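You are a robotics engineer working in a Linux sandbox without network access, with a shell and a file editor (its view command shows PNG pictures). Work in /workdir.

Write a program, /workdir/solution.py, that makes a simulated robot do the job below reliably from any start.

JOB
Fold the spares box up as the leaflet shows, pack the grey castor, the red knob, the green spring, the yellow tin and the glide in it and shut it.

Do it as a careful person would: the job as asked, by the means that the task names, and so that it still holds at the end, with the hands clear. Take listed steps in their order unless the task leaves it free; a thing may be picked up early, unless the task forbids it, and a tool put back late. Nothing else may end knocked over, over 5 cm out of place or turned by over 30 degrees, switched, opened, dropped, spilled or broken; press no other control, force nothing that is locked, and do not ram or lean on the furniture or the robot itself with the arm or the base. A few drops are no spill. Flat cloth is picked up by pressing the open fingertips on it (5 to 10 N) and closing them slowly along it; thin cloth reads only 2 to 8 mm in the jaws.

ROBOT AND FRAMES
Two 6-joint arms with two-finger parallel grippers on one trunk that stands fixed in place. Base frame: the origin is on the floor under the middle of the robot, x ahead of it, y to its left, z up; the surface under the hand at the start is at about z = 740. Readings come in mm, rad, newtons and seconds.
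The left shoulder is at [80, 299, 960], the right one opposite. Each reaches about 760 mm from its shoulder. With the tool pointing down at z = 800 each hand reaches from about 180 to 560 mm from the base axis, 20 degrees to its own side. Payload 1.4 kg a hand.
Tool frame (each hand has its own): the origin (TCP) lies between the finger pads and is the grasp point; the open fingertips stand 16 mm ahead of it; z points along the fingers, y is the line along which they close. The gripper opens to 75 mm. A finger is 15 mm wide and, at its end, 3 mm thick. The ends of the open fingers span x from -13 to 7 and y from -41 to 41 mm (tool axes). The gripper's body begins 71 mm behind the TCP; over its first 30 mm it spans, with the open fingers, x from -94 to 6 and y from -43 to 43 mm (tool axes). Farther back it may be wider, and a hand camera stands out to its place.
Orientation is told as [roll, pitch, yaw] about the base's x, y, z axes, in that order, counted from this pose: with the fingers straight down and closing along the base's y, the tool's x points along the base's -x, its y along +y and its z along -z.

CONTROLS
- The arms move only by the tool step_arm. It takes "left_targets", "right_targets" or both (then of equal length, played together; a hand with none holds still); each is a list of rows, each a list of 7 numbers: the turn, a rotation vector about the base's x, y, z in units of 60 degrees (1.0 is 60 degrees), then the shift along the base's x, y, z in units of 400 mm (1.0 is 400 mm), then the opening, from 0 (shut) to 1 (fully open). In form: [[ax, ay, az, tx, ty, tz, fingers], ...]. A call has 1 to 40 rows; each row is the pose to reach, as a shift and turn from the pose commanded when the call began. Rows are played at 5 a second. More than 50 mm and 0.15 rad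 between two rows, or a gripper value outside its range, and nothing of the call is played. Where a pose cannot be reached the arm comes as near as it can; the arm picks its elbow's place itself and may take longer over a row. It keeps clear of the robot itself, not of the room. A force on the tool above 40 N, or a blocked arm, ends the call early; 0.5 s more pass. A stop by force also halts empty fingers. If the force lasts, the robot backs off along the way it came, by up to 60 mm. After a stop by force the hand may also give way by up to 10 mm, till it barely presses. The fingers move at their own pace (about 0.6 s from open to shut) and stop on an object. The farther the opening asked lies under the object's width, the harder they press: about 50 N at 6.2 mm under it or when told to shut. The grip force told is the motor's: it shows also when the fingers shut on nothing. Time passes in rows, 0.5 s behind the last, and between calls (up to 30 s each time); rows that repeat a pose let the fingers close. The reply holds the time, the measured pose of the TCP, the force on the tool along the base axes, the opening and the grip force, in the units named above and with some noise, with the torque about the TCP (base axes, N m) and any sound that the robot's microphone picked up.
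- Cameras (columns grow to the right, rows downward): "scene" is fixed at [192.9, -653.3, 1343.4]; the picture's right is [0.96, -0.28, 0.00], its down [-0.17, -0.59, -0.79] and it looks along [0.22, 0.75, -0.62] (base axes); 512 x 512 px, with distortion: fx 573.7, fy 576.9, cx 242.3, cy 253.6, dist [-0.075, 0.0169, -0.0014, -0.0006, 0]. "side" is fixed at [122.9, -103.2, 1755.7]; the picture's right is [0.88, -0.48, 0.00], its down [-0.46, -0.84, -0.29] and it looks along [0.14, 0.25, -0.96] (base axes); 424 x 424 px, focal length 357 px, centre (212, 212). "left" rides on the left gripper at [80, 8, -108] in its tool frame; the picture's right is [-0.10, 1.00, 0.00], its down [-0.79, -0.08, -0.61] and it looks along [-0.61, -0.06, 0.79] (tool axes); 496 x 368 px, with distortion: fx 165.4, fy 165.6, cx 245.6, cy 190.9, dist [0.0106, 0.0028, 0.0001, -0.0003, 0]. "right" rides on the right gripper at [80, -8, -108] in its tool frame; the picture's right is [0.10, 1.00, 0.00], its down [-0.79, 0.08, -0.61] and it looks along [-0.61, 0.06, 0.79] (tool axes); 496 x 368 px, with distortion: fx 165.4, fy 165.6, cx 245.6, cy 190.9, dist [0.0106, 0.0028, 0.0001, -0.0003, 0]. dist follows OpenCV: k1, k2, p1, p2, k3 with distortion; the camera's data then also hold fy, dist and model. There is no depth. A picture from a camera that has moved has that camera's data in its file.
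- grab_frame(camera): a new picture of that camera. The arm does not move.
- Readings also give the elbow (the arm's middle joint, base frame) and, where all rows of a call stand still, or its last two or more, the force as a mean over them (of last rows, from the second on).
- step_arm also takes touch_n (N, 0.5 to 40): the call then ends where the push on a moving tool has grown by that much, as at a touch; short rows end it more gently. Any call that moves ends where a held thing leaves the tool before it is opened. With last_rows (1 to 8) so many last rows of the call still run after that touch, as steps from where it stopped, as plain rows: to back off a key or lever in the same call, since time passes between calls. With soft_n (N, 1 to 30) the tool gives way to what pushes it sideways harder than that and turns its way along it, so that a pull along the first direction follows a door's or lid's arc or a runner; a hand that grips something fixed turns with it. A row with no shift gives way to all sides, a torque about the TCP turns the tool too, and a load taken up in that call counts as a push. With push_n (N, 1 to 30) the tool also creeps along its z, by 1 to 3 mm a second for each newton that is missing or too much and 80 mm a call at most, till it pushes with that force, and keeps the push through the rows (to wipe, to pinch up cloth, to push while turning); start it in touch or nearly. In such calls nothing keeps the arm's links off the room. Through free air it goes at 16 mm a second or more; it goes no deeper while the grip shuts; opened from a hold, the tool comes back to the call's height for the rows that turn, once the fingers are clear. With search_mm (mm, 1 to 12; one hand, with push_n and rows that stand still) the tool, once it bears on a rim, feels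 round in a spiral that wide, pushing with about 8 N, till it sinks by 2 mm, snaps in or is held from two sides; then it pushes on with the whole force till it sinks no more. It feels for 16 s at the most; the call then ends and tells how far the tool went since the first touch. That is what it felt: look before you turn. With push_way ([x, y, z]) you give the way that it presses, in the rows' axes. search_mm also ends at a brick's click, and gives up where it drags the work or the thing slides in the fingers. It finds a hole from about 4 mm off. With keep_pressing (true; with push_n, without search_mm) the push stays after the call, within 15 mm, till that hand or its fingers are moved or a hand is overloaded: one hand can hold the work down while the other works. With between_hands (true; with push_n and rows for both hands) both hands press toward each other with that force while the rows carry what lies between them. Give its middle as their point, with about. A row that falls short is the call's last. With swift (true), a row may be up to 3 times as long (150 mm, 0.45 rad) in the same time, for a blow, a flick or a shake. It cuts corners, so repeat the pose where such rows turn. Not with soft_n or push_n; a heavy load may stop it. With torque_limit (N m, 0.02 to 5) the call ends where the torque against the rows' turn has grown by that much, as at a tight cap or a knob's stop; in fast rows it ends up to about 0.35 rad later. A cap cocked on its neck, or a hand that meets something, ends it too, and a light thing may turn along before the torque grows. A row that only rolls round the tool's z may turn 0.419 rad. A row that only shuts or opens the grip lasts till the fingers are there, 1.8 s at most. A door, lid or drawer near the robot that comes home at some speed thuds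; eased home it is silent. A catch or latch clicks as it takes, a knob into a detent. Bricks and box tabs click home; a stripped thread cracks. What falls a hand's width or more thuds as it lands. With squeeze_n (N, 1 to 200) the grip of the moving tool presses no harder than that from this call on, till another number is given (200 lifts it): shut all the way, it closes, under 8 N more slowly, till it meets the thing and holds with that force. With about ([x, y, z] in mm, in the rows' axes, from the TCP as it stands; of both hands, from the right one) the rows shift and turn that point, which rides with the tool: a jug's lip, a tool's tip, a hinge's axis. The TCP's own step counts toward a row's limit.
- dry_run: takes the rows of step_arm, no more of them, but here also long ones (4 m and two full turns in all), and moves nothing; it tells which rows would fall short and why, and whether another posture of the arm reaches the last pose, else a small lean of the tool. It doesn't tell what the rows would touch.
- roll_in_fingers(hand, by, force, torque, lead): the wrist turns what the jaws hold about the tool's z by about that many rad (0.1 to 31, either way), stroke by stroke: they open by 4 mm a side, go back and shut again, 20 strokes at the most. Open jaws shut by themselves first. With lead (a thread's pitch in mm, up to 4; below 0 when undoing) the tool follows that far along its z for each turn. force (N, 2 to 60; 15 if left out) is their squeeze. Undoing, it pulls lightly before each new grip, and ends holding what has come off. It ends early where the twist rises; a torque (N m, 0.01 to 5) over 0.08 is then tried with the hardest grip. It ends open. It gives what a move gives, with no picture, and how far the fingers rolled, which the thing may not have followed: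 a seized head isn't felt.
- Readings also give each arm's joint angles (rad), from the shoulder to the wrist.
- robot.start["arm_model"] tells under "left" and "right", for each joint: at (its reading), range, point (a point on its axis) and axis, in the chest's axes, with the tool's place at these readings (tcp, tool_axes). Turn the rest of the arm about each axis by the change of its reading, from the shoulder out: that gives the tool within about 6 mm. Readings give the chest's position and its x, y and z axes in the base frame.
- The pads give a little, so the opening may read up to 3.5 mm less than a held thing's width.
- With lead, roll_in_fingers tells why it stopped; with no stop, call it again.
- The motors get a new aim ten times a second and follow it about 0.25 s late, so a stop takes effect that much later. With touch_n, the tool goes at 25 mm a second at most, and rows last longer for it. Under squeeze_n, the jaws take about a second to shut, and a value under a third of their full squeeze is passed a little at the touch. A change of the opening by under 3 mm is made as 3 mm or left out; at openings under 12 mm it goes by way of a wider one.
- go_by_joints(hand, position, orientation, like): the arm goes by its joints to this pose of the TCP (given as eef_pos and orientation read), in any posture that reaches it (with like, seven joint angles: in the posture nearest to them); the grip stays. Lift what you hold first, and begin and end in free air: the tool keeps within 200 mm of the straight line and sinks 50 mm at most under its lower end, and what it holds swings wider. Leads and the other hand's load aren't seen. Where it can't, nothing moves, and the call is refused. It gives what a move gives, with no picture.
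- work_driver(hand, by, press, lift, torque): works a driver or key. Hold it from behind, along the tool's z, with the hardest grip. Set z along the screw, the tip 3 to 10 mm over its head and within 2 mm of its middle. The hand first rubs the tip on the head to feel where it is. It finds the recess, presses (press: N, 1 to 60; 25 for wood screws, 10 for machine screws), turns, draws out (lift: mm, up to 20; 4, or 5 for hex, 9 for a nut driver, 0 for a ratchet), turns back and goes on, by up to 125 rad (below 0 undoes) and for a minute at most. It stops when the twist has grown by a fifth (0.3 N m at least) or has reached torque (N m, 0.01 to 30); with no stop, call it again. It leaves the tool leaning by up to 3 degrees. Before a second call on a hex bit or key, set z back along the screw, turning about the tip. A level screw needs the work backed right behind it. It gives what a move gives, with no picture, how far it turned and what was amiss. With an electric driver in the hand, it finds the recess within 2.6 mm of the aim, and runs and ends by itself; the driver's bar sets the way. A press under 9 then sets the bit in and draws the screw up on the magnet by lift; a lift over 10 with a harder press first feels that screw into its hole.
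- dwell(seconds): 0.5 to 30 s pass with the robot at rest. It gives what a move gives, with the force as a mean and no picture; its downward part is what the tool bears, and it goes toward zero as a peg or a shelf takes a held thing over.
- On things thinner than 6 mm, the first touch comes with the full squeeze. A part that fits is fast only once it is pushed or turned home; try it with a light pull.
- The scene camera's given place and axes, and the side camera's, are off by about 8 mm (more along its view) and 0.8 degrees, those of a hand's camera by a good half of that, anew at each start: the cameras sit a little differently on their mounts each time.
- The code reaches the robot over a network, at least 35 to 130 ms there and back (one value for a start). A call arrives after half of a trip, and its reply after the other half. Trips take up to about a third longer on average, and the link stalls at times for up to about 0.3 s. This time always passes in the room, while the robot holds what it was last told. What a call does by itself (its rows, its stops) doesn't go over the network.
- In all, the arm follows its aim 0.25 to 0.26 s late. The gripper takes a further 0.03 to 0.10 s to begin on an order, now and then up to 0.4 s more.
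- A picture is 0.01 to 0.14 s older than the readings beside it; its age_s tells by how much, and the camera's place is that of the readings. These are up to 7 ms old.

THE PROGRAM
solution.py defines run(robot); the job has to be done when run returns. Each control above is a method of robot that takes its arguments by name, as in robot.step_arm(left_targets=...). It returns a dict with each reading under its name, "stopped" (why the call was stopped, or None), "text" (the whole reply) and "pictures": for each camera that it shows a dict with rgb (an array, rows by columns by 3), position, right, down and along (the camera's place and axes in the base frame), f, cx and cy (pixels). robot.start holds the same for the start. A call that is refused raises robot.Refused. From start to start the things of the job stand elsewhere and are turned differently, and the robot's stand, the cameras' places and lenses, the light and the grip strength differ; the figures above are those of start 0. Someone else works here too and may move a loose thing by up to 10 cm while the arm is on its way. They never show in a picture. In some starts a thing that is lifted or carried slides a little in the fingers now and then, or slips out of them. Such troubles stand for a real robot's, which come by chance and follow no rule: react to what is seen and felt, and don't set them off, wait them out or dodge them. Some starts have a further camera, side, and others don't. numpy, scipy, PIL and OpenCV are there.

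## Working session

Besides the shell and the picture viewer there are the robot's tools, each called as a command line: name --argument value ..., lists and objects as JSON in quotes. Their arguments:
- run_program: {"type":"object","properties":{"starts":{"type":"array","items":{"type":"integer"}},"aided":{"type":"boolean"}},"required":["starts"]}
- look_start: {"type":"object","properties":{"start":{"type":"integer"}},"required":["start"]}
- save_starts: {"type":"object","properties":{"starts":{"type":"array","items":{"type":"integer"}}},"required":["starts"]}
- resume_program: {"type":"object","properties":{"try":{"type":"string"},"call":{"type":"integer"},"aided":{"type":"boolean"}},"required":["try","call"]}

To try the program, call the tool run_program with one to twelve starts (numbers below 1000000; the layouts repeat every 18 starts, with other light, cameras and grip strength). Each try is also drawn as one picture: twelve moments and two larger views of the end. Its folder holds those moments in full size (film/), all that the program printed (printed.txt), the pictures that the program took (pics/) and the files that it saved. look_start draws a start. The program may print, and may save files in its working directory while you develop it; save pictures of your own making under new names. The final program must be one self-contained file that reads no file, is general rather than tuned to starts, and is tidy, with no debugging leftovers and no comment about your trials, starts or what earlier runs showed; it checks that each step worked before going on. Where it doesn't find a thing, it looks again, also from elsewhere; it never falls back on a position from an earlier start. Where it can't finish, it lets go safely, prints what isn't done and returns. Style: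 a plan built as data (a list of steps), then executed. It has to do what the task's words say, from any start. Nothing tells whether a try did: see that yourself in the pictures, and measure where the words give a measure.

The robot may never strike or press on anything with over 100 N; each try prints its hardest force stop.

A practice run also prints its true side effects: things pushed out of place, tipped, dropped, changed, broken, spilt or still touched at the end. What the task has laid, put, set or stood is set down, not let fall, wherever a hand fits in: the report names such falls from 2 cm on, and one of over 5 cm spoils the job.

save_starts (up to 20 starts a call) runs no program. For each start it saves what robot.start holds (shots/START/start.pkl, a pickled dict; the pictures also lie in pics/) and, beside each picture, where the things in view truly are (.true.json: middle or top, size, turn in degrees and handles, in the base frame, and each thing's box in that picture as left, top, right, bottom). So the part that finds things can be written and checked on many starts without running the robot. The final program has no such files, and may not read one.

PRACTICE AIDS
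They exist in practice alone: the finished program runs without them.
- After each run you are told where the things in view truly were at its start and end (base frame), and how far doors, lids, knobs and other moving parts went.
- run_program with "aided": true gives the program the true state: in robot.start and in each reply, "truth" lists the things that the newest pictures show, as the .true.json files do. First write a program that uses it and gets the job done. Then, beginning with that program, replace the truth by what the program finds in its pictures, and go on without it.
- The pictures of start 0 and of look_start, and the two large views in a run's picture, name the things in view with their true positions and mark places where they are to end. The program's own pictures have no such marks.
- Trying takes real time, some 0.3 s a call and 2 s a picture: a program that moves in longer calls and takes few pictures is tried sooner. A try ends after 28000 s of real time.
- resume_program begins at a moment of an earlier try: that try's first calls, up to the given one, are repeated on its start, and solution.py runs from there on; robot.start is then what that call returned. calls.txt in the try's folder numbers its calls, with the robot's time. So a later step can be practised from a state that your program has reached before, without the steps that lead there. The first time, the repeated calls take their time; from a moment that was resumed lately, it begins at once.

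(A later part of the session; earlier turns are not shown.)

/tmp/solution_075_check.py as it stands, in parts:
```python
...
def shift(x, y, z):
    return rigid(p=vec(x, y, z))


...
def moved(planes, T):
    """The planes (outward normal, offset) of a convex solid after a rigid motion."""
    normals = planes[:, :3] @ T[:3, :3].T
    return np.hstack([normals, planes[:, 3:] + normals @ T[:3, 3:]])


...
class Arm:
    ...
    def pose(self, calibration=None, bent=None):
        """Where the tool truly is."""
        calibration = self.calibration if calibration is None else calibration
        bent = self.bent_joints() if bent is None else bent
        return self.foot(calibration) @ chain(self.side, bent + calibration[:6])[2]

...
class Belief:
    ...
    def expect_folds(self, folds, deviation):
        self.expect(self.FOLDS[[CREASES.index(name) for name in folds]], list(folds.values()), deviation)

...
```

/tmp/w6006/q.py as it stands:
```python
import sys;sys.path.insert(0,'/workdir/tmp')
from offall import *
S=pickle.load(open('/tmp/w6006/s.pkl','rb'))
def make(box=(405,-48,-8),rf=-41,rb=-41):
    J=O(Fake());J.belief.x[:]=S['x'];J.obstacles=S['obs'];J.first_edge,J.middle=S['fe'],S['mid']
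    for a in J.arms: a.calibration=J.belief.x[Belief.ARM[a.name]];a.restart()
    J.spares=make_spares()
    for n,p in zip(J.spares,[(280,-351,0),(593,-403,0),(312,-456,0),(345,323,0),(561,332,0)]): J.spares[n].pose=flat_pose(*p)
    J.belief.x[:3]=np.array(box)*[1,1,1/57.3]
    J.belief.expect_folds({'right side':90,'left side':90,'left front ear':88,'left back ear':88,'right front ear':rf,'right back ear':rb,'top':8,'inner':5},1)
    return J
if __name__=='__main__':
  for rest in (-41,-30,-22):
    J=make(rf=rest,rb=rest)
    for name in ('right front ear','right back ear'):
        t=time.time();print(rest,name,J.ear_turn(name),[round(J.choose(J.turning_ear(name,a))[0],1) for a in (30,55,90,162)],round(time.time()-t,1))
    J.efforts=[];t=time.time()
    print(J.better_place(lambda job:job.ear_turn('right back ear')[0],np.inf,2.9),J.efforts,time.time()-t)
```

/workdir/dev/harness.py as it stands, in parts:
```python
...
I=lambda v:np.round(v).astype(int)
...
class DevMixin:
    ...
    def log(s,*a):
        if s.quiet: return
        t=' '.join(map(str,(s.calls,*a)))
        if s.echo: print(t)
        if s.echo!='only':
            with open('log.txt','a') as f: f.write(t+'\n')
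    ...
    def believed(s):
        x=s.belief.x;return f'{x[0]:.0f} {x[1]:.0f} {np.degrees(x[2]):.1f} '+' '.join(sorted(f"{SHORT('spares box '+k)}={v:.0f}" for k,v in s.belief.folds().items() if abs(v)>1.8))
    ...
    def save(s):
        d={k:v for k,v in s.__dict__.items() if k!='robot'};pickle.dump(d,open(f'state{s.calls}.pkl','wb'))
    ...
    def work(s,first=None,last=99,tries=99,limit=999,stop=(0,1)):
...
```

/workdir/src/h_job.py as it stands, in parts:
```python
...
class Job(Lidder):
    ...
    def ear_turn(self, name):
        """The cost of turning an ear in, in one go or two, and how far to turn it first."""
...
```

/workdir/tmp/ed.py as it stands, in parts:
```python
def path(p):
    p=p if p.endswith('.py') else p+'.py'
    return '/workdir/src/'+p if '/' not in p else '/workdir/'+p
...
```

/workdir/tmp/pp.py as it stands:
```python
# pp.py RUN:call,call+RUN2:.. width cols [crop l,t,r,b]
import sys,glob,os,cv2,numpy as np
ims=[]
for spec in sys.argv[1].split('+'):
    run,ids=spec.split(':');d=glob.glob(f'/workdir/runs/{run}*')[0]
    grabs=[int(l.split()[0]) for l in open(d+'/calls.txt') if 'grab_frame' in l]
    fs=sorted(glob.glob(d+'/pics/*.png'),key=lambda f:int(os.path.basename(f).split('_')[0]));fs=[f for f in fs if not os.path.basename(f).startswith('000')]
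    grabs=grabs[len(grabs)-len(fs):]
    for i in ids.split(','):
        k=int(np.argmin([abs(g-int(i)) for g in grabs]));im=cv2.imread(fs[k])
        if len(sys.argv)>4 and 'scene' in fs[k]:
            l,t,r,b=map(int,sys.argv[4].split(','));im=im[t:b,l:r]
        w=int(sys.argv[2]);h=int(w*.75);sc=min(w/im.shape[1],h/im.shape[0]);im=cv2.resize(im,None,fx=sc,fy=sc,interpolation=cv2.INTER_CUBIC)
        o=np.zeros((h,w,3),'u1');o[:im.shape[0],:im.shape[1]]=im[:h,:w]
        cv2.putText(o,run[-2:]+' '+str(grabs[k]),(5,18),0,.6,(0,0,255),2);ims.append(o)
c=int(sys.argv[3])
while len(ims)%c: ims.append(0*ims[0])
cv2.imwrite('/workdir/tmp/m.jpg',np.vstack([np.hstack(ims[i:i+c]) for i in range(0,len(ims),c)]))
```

View /workdir/tmp/m.jpg

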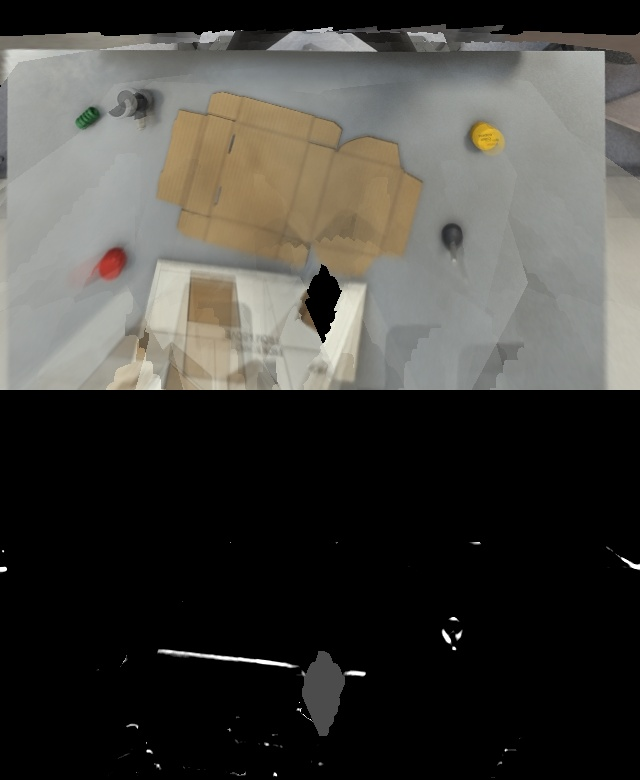

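```bash
cd /workdir; cat tmp/sol_dev.py; cat > solution.py <<'E'
import sys; sys.path.insert(0,'/workdir/dev')
from harness import *
class D(Dev):
    def pick(s,names,strokes,easy):
        if 'ear' in names[0]: s.save();s.log('B',s.believed(),'leaf',I(s.obstacles[0][:,3]),[I(p.pose[:2,3]).tolist() for p in s.spares.values()])
        return super().pick(names,strokes,easy)
@brief
def run(robot):
    D(robot).work(last=3,tries=9,limit=16)
E
```

```text
import sys; sys.path.insert(0,'/workdir/dev')
from harness import *
@brief
def run(robot):
    if robot.start['time_s']>1:
        J=Dev.resume(robot,'067_start50',611);J.work(first=13,last=13,tries=1)
    else:
        Dev(robot).work(limit=62)
```

run_program --starts '[6006,144,158]'

```text
start 6006: the program ran to its end; ended at 722 s after 264 calls; force stops 0; side effects: none; picture: runs/083_start6006/film.png
truly, at the start (base frame, mm): spares box middle [434.0, -121.0, 741.0], turned -15.0 degrees; grey castor middle [300.0, -350.0, 760.0], turned -85.0 degrees; spares box inside top [434.0, -119.0, 743.0], turned -15.0 degrees; red knob middle [593.0, -403.0, 756.0], turned 113.0 degrees; green spring middle [312.0, -456.0, 753.0], turned -137.0 degrees; yellow tin middle [345.0, 323.0, 751.0], turned -83.0 degrees; glide middle [546.0, 264.0, 760.0], turned -96.0 degrees; grey castor wheels middle [277.0, -352.0, 760.0], turned to -0.0 degrees (shut 0.0, open 360.0); spares box inner wall middle [392.0, -278.0, 741.0], turned to -0.0 degrees (shut 90.0, open 0.0); spares box wall top middle [399.0, -250.0, 741.0], turned to -0.0 degrees (shut 90.0, open 0.0); spares box front wall middle [407.0, -221.0, 741.0], turned to -0.0 degrees (shut 90.0, open 0.0); spares box left front ear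 middle [288.0, -189.0, 741.0], turned to -0.0 degrees (shut 90.0, open 0.0); spares box right front ear middle [526.0, -252.0, 741.0], turned to -0.0 degrees (shut 90.0, open 0.0); spares box left side middle [315.0, -89.0, 741.0], turned to 0.0 degrees (shut 90.0, open 0.0); spares box right side middle [553.0, -153.0, 741.0], turned to 0.0 degrees (shut 90.0, open 0.0); spares box lid flap middle [510.0, 164.0, 741.0], turned to 0.0 degrees (shut 90.0, open 0.0)
truly, at the end (base frame, mm): spares box middle [406.0, -32.0, 741.0], turned -2.0 degrees; grey castor middle [300.0, -350.0, 760.0], turned -85.0 degrees; spares box inside top [406.0, -30.0, 743.0], turned -2.0 degrees; red knob middle [593.0, -403.0, 756.0], turned 113.0 degrees; green spring middle [312.0, -456.0, 753.0], turned -137.0 degrees; yellow tin middle [345.0, 323.0, 751.0], turned -83.0 degrees; glide middle [563.0, 336.0, 760.0], turned 73.0 degrees; grey castor wheels middle [277.0, -352.0, 760.0], turned to -0.0 degrees (shut 0.0, open 360.0); spares box lid flap middle [417.0, 263.0, 742.0], turned to 0.0 degrees (shut 90.0, open 0.0); spares box left lid wing middle [302.0, 177.0, 742.0], turned to 0.3 degrees (shut 90.0, open 0.0); spares box inner wall middle [400.0, -194.0, 748.0], turned to 1.3 degrees (shut 90.0, open 0.0); spares box left front ear middle [288.0, -124.0, 767.0], turned to -36.0 degrees (shut 90.0, open 0.0); spares box wall top middle [401.0, -165.0, 742.0], turned to 9.9 degrees (shut 90.0, open 0.0); spares box lid middle [414.0, 169.0, 742.0], turned to -0.1 degrees (shut 90.0, open 0.0); spares box front wall middle [402.0, -135.0, 742.0], turned to 0.1 degrees (shut 90.0, open 0.0); spares box left back ear middle [321.0, 73.0, 768.0], turned to 17.6 degrees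 (shut 90.0, open 0.0)
truly, parts that move: grey castor wheels turns from 0 (shut) to 360 (open) degrees: -0 at the start, -0 to -0 on the way, -0 at the end; spares box inner wall turns from 90 (shut) to 0 (open) degrees: -0 at the start, -1.2 to 1.3 on the way, 1.3 at the end; spares box wall top turns from 90 (shut) to 0 (open) degrees: -0 at the start, -0 to 9.9 on the way, 9.9 at the end; spares box front wall turns from 90 (shut) to 0 (open) degrees: -0 at the start, -0.1 to 0.2 on the way, 0.1 at the end; spares box left front ear turns from 90 (shut) to 0 (open) degrees: -0 at the start, -75.2 to -0 on the way, -36 at the end; spares box right front ear turns from 90 (shut) to 0 (open) degrees: -0 at the start, -30.3 to 0.1 on the way, -11.7 at the end; spares box left side turns from 90 (shut) to 0 (open) degrees: 0 at the start, 0 to 160.7 on the way, 86.8 at the end; spares box right side turns from 90 (shut) to 0 (open) degrees: 0 at the start, 0 to 147.7 on the way, 80.3 at the end
time up at 3

start 144: the program ran to its end; ended at 642 s after 232 calls; force stops 0; side effects: none; picture: runs/083_start144/film.png
truly, at the start (base frame, mm): spares box middle [341.0, 47.0, 741.0], turned -12.0 degrees; grey castor middle [250.0, -250.0, 760.0], turned -85.0 degrees; spares box inside top [341.0, 48.0, 743.0], turned -12.0 degrees; red knob middle [332.0, -204.0, 756.0], turned -166.0 degrees; green spring middle [482.0, -152.0, 753.0], turned -127.0 degrees; yellow tin middle [367.0, 466.0, 751.0], turned -59.0 degrees; glide middle [216.0, 402.0, 760.0], turned -35.0 degrees; spares box inner wall middle [308.0, -113.0, 741.0], turned to -0.0 degrees (shut 90.0, open 0.0); spares box wall top middle [314.0, -84.0, 741.0], turned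 to -0.0 degrees (shut 90.0, open 0.0); spares box front wall middle [320.0, -55.0, 741.0], turned to -0.0 degrees (shut 90.0, open 0.0); spares box right front ear middle [440.0, -79.0, 741.0], turned to -0.0 degrees (shut 90.0, open 0.0); spares box left front ear middle [200.0, -29.0, 741.0], turned to -0.0 degrees (shut 90.0, open 0.0); grey castor wheels middle [227.0, -252.0, 760.0], turned to -0.0 degrees (shut 0.0, open 360.0); spares box left back ear middle [242.0, 172.0, 741.0], turned to 0.0 degrees (shut 90.0, open 0.0); spares box back wall middle [362.0, 148.0, 741.0], turned to -0.0 degrees (shut 90.0, open 0.0); spares box left lid wing middle [273.0, 270.0, 741.0], turned to 0.0 degrees (shut 90.0, open 0.0)
truly, at the end (base frame, mm): spares box middle [395.0, 25.0, 741.0], turned 6.0 degrees; grey castor middle [250.0, -250.0, 760.0], turned -85.0 degrees; spares box inside top [395.0, 27.0, 743.0], turned 6.0 degrees; red knob middle [321.0, -322.0, 756.0], turned 89.0 degrees; green spring middle [554.0, -273.0, 753.0], turned 0.0 degrees; yellow tin middle [367.0, 466.0, 751.0], turned -59.0 degrees; glide middle [216.0, 402.0, 760.0], turned -35.0 degrees; spares box lid flap middle [366.0, 318.0, 742.0], turned to 0.0 degrees (shut 90.0, open 0.0); grey castor wheels middle [227.0, -252.0, 760.0], turned to -0.0 degrees (shut 0.0, open 360.0); spares box left lid wing middle [263.0, 217.0, 742.0], turned to 0.2 degrees (shut 90.0, open 0.0); spares box lid middle [375.0, 225.0, 742.0], turned to -0.1 degrees (shut 90.0, open 0.0); spares box right lid wing middle [487.0, 240.0, 742.0], turned to 0.1 degrees (shut 90.0, open 0.0); spares box inner wall middle [411.0, -136.0, 750.0], turned to -0.3 degrees (shut 90.0, open 0.0); spares box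 back wall middle [385.0, 128.0, 742.0], turned to 0.1 degrees (shut 90.0, open 0.0); spares box left back ear middle [319.0, 92.0, 770.0], turned to 88.2 degrees (shut 90.0, open 0.0); spares box wall top middle [408.0, -107.0, 743.0], turned to 14.1 degrees (shut 90.0, open 0.0)
truly, parts that move: spares box inner wall turns from 90 (shut) to 0 (open) degrees: -0 at the start, -0.4 to -0 on the way, -0.3 at the end; spares box wall top turns from 90 (shut) to 0 (open) degrees: -0 at the start, -0 to 14.2 on the way, 14.1 at the end; spares box front wall turns from 90 (shut) to 0 (open) degrees: -0 at the start, -0 to 1.5 on the way, 0.5 at the end; spares box right front ear turns from 90 (shut) to 0 (open) degrees: -0 at the start, -28.3 to 158.1 on the way, 85.7 at the end; spares box left front ear turns from 90 (shut) to 0 (open) degrees: -0 at the start, -68.4 to 161.5 on the way, 88 at the end; grey castor wheels turns from 0 (shut) to 360 (open) degrees: -0 at the start, -0 to -0 on the way, -0 at the end; spares box left back ear turns from 90 (shut) to 0 (open) degrees: 0 at the start, -68.4 to 162.2 on the way, 88.2 at the end; spares box back wall turns from 90 (shut) to 0 (open) degrees: -0 at the start, -5.3 to 1 on the way, 0.1 at the end

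start 158: the program ran to its end; ended at 673 s after 260 calls; force stops 0; side effects: none; picture: runs/083_start158/film.png
truly, at the start (base frame, mm): spares box middle [268.0, 21.0, 741.0], turned -162.0 degrees; grey castor middle [250.0, -400.0, 760.0], turned -85.0 degrees; spares box inside top [269.0, 20.0, 743.0], turned -162.0 degrees; red knob middle [434.0, -331.0, 756.0], turned -102.0 degrees; green spring middle [317.0, -380.0, 753.0], turned -16.0 degrees; yellow tin middle [531.0, 150.0, 751.0], turned -129.0 degrees; glide middle [439.0, 222.0, 760.0], turned -160.0 degrees; spares box lid flap middle [360.0, -259.0, 741.0], turned to 0.0 degrees (shut 90.0, open 0.0); grey castor wheels middle [227.0, -402.0, 760.0], turned to -0.0 degrees (shut 0.0, open 360.0); spares box lid middle [331.0, -170.0, 741.0], turned to 0.0 degrees (shut 90.0, open 0.0); spares box front wall middle [236.0, 120.0, 741.0], turned to -0.0 degrees (shut 90.0, open 0.0); spares box right lid wing middle [225.0, -208.0, 741.0], turned to 0.0 degrees (shut 90.0, open 0.0); spares box wall top middle [227.0, 148.0, 741.0], turned to -0.0 degrees (shut 90.0, open 0.0); spares box left side middle [385.0, 60.0, 741.0], turned to 0.0 degrees (shut 90.0, open 0.0); spares box inner wall middle [218.0, 176.0, 741.0], turned to -0.0 degrees (shut 90.0, open 0.0); spares box left front ear middle [353.0, 157.0, 741.0], turned to -0.0 degrees (shut 90.0, open 0.0)
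truly, at the end (base frame, mm): spares box middle [393.0, 56.0, 741.0], turned 170.0 degrees; grey castor middle [250.0, -400.0, 760.0], turned -85.0 degrees; spares box inside top [393.0, 54.0, 743.0], turned 170.0 degrees; red knob middle [434.0, -331.0, 756.0], turned -102.0 degrees; green spring middle [317.0, -380.0, 753.0], turned -16.0 degrees; yellow tin middle [554.0, 322.0, 751.0], turned 61.0 degrees; glide middle [396.0, 380.0, 760.0], turned -159.0 degrees; grey castor wheels middle [227.0, -402.0, 760.0], turned to -0.0 degrees (shut 0.0, open 360.0); spares box lid flap middle [342.0, -235.0, 741.0], turned to 0.0 degrees (shut 90.0, open 0.0); spares box right front ear middle [296.0, 170.0, 768.0], turned to -38.8 degrees (shut 90.0, open 0.0); spares box inner wall middle [421.0, 215.0, 747.0], turned to -0.0 degrees (shut 90.0, open 0.0); spares box wall top middle [416.0, 187.0, 743.0], turned to 8.4 degrees (shut 90.0, open 0.0); spares box lid middle [358.0, -142.0, 742.0], turned to -0.0 degrees (shut 90.0, open 0.0); spares box front wall middle [411.0, 157.0, 742.0], turned to 0.5 degrees (shut 90.0, open 0.0); spares box right lid wing middle [247.0, -126.0, 742.0], turned to 0.1 degrees (shut 90.0, open 0.0); spares box left lid wing middle [468.0, -165.0, 742.0], turned to 0.0 degrees (shut 90.0, open 0.0)
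truly, parts that move: spares box lid flap turns from 90 (shut) to 0 (open) degrees: 0 at the start, 0 to 0 on the way, 0 at the end; grey castor wheels turns from 0 (shut) to 360 (open) degrees: -0 at the start, -0 to -0 on the way, -0 at the end; spares box lid turns from 90 (shut) to 0 (open) degrees: 0 at the start, -0.1 to 0.2 on the way, -0 at the end; spares box front wall turns from 90 (shut) to 0 (open) degrees: -0 at the start, -0.1 to 0.6 on the way, 0.5 at the end; spares box right lid wing turns from 90 (shut) to 0 (open) degrees: 0 at the start, 0 to 0.2 on the way, 0.1 at the end; spares box wall top turns from 90 (shut) to 0 (open) degrees: -0 at the start, -0 to 8.4 on the way, 8.4 at the end; spares box left side turns from 90 (shut) to 0 (open) degrees: 0 at the start, 0 to 160.4 on the way, 84.8 at the end; spares box inner wall turns from 90 (shut) to 0 (open) degrees: -0 at the start, -0.2 to 0.1 on the way, -0 at the end
time up at 3
```

```bash
cd /workdir; cp /tmp/solution_081.py solution.py; for s in 6006 144 158; do echo "#### $s"; awk '/===== 3/{p=1} p' runs/083_start$s/log.txt | grep -v "^[0-9]* \(  fit\|ear \|hold \|T\|  score\|  load\|down\|  view\)" | cut -c1-260; done
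```

```text
#### 6006
226 ===== 3 turn the four ears in t=595 real=814
226 B 406 -43 -7.5 Lbe=-36 Lfe=-36 Lside=87 Rbe=-12 Rfe=-12 Rside=84 inner=4 top=5 leaf [-179  834 1010  152  268] [[278, -354], [593, -405], [312, -456], [346, 321], [564, 335]]
226 pick right back ear 406,-43,-8:2.3 5s
226 choose turning_ear 0.88 left [ 20. 180. -24.   0.] [  0.   0. -45.   0.  28.] 0.8s
236 B 405 -44 -7.9 Lbe=-36 Lfe=-36 Lside=87 Rbe=43 Rfe=-12 Rside=84 inner=4 top=5
236 B 405 -44 -7.9 Lbe=-36 Lfe=-36 Lside=87 Rbe=43 Rfe=-12 Rside=84 inner=4 top=5 leaf [-179  834 1010  152  268] [[278, -354], [593, -405], [312, -456], [346, 321], [564, 335]]
236 pick right back ear 405,-44,-8:1.8 1s
236 choose turning_ear 2.27 left [ 20. 180. -12.   9.] [-50. -40. -45.  20.  28.] 0.9s
246 B 407 -41 -7.2 Lbe=-36 Lfe=-37 Lside=86 Rbe=89 Rfe=-12 Rside=85 inner=4 top=5
246 B 407 -41 -7.2 Lbe=-36 Lfe=-37 Lside=86 Rbe=89 Rfe=-12 Rside=85 inner=4 top=5 leaf [-179  834 1010  152  268] [[278, -354], [593, -405], [312, -456], [346, 321], [564, 335]]
246 pick left back ear 407,-41,-7:1.6 4s
246 choose turning_ear 0.86 left [ 20. 180.   0.   0.] [ 0.  0. 45.  0. 28.] 1.3s
246 route right None 0.6s
257 B 408 -32 -2.0 Lbe=22 Lfe=-37 Lside=86 Rbe=89 Rfe=-11 Rside=83 inner=4 top=5
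264 END t=722 real=1013 cpu=104 0 0 None
#### 144
153 ===== 3 turn the four ears in t=384 real=549
153 B 401 29 7.2 Lbe=-35 Lfe=-35 Lside=85 Rbe=-11 Rfe=-10 Rside=85 inner=5 top=8 leaf [-146  796 1010  326   94] [[226, -252], [321, -322], [556, -277], [368, 467], [217, 402]]
153 pick right back ear 401,29,7:1.2 1s
153 choose turning_ear 1.69 left [ 14. 180.   0.   0.] [  0. -40. -45.   0.  28.] 0.6s
163 B 401 30 7.0 Lbe=-36 Lfe=-35 Lside=85 Rbe=88 Rfe=-10 Rside=84 inner=5 top=8
163 B 401 30 7.0 Lbe=-36 Lfe=-35 Lside=85 Rbe=88 Rfe=-10 Rside=84 inner=5 top=8 leaf [-146  796 1010  326   94] [[226, -252], [321, -322], [556, -277], [368, 467], [217, 402]]
163 pick left back ear 401,30,7:1.5 5s
163 choose turning_ear 0.84 left [ 20. 180. -12.   0.] [ 0.  0. 45.  0. 28.] 1.1s
163 route right None 0.6s
174 B 403 28 7.3 Lbe=22 Lfe=-35 Lside=85 Rbe=88 Rfe=-9 Rside=86 inner=5 top=8
174 B 403 28 7.3 Lbe=22 Lfe=-35 Lside=85 Rbe=88 Rfe=-9 Rside=86 inner=5 top=8 leaf [-146  796 1010  326   94] [[226, -252], [321, -322], [556, -277], [368, 467], [217, 402]]
174 pick left back ear 403,28,7:1.0 1s
174 choose turning_ear 1.53 left [20.  0. 12.  0.] [  0. -40.   0.   0.  28.] 0.6s
184 B 401 30 7.3 Lbe=91 Lfe=-35 Lside=85 Rbe=88 Rfe=-9 Rside=86 inner=5 top=8
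184 B 401 30 7.3 Lbe=91 Lfe=-35 Lside=85 Rbe=88 Rfe=-9 Rside=86 inner=5 top=8 leaf [-146  796 1010  326   94] [[226, -252], [321, -322], [556, -277], [368, 467], [217, 402]]
184 pick right front ear 401,30,7:2.7 6s
184 choose turning_ear 1.74 right [ 20. 180. -12.   0.] [  0. 105.   0.   0.   0.] 0.8s
194 B 400 30 7.5 Lbe=91 Lfe=-34 Lside=86 Rbe=88 Rfe=66 Rside=85 inner=5 top=8
194 B 400 30 7.5 Lbe=91 Lfe=-34 Lside=86 Rbe=88 Rfe=66 Rside=85 inner=5 top=8 leaf [-146  796 1010  326   94] [[226, -252], [321, -322], [556, -277], [368, 467], [217, 402]]
194 pick right front ear 400,30,7:2.1 1s
194 choose turning_ear 2.59 right [ 20. 180. -12.  -9.] [  0. 105.  45.   0. -28.] 1.1s
204 B 401 29 7.4 Lbe=91 Lfe=-34 Lside=85 Rbe=88 Rfe=90 Rside=84 inner=5 top=9
204 B 401 29 7.4 Lbe=91 Lfe=-34 Lside=85 Rbe=88 Rfe=90 Rside=84 inner=5 top=9 leaf [-146  796 1010  326   94] [[226, -252], [321, -322], [556, -277], [368, 467], [217, 402]]
204 pick left front ear 401,29,7:1.5 3s
204 choose turning_ear 0.92 right [ 20. 180.   0.   0.] [  0.   0. -45.   0. -28.] 1.1s
204 route left None 0.6s
215 B 397 26 5.6 Lbe=91 Lfe=22 Lside=86 Rbe=88 Rfe=90 Rside=83 inner=6 top=10
215 B 397 26 5.6 Lbe=91 Lfe=22 Lside=86 Rbe=88 Rfe=90 Rside=83 inner=6 top=10 leaf [-146  796 1010  326   94] [[226, -252], [321, -322], [556, -277], [368, 467], [217, 402]]
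215 pick left front ear 397,26,6:1.1 1s
215 choose turning_ear 1.59 right [20.  0. 12.  0.] [  0.  40. -45.   0. -28.] 0.7s
225 B 398 25 5.5 Lbe=91 Lfe=91 Lside=85 Rbe=88 Rfe=88 Rside=83 inner=5 top=11
232 END t=642 real=968 cpu=110 0 0 None
#### 158
211 ===== 3 turn the four ears in t=507 real=726
211 B 402 61 -194.2 Lbe=-36 Lfe=-35 Lside=86 Rbe=-43 Rfe=-42 Rside=94 inner=3 top=4 leaf [ -94  736 1010   78  342] [[228, -404], [435, -332], [318, -381], [556, 325], [399, 380]]
211 pick right back ear 402,61,-194:2.6 5s
211 choose turning_ear 1.3 right [ 14. 180.   0.   0.] [  0.   0. -90.   0.  28.] 1.1s
211 route left None 0.5s
222 B 403 60 -194.3 Lbe=-36 Lfe=-35 Lside=86 Rbe=43 Rfe=-42 Rside=94 inner=3 top=4
222 B 403 60 -194.3 Lbe=-36 Lfe=-35 Lside=86 Rbe=43 Rfe=-42 Rside=94 inner=3 top=4 leaf [ -94  736 1010   78  342] [[228, -404], [435, -332], [318, -381], [556, 325], [399, 380]]
222 pick right back ear 403,60,-194:2.1 1s
222 choose turning_ear 2.61 right [20.  0.  0.  9.] [  0. -40. -90.  20.  28.] 1.1s
233 B 402 61 -194.9 Lbe=-36 Lfe=-36 Lside=85 Rbe=88 Rfe=-43 Rside=90 inner=3 top=4
233 B 402 61 -194.9 Lbe=-36 Lfe=-36 Lside=85 Rbe=88 Rfe=-43 Rside=90 inner=3 top=4 leaf [ -94  736 1010   78  342] [[228, -404], [435, -332], [318, -381], [556, 325], [399, 380]]
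233 pick left back ear 402,61,-195:3.1 4s
233 choose turning_ear 1.12 right [ 20. 180.   0.   0.] [   0.    0. -135.  -20.   28.] 0.7s
243 B 395 56 -189.1 Lbe=66 Lfe=-36 Lside=86 Rbe=88 Rfe=-43 Rside=88 inner=3 top=5
243 B 395 56 -189.1 Lbe=66 Lfe=-36 Lside=86 Rbe=88 Rfe=-43 Rside=88 inner=3 top=5 leaf [ -94  736 1010   78  342] [[228, -404], [435, -332], [318, -381], [556, 325], [399, 380]]
243 pick left back ear 395,56,-189:1.9 1s
243 choose turning_ear 2.38 right [ 14. 180.   0.   0.] [   0.  -40. -135.    0.   28.] 1.1s
253 B 395 56 -189.2 Lbe=91 Lfe=-36 Lside=86 Rbe=88 Rfe=-39 Rside=89 inner=2 top=5
260 END t=673 real=990 cpu=101 0 0 None
```

```bash
cd /tmp/w6006; export OMP_NUM_THREADS=1 OPENBLAS_NUM_THREADS=1; cat > q3.py <<'E'
from q import *
import e_find
def costs(J): return [np.round(J.ear_turn(n),1).tolist() for n in ('right front ear','right back ear')]
for dx in (0,-8,-16,-24):
    J=make(rb=44);J.obstacles=[moved(S['obs'][0],shift(dx,0,0))];t=time.time();print('leaf',dx,costs(J),round(time.time()-t),flush=True)
for side in (80,96,102):
    J=make(rb=44);J.belief.expect_folds({'right side':side},1);t=time.time();print('side',side,costs(J),round(time.time()-t),flush=True)
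for side in (80,96,102):
    J=make(rb=44);J.belief.expect_folds({'left side':side},1);t=time.time();print('lside',side,costs(J),round(time.time()-t),flush=True)
E
python3 q3.py & python3 /workdir/tmp/pp.py 082_start6006:66,70,73,75,80,83,86,90,92,98,102,105,109,139,142,144,148,168,171,173,179,182,185,191,194,196,200,206,210,217 320 6; wait
```

```text
leaf 0 [[2.5, 162.0], [2.6, 162.0]] 5
leaf -8 [[2.5, 162.0], [2.6, 162.0]] 6
leaf -16 [[2.5, 162.0], [2.6, 162.0]] 5
leaf -24 [[2.5, 162.0], [2.6, 162.0]] 5
side 80 [[1.6, 162.0], [1.9, 162.0]] 2
side 96 [[inf, 55.0], [inf, 162.0]] 3
side 102 [[inf, 55.0], [inf, 162.0]] 2
lside 80 [[2.5, 162.0], [2.6, 162.0]] 5
lside 96 [[2.5, 162.0], [2.6, 162.0]] 5
lside 102 [[2.5, 162.0], [2.6, 162.0]] 5
```

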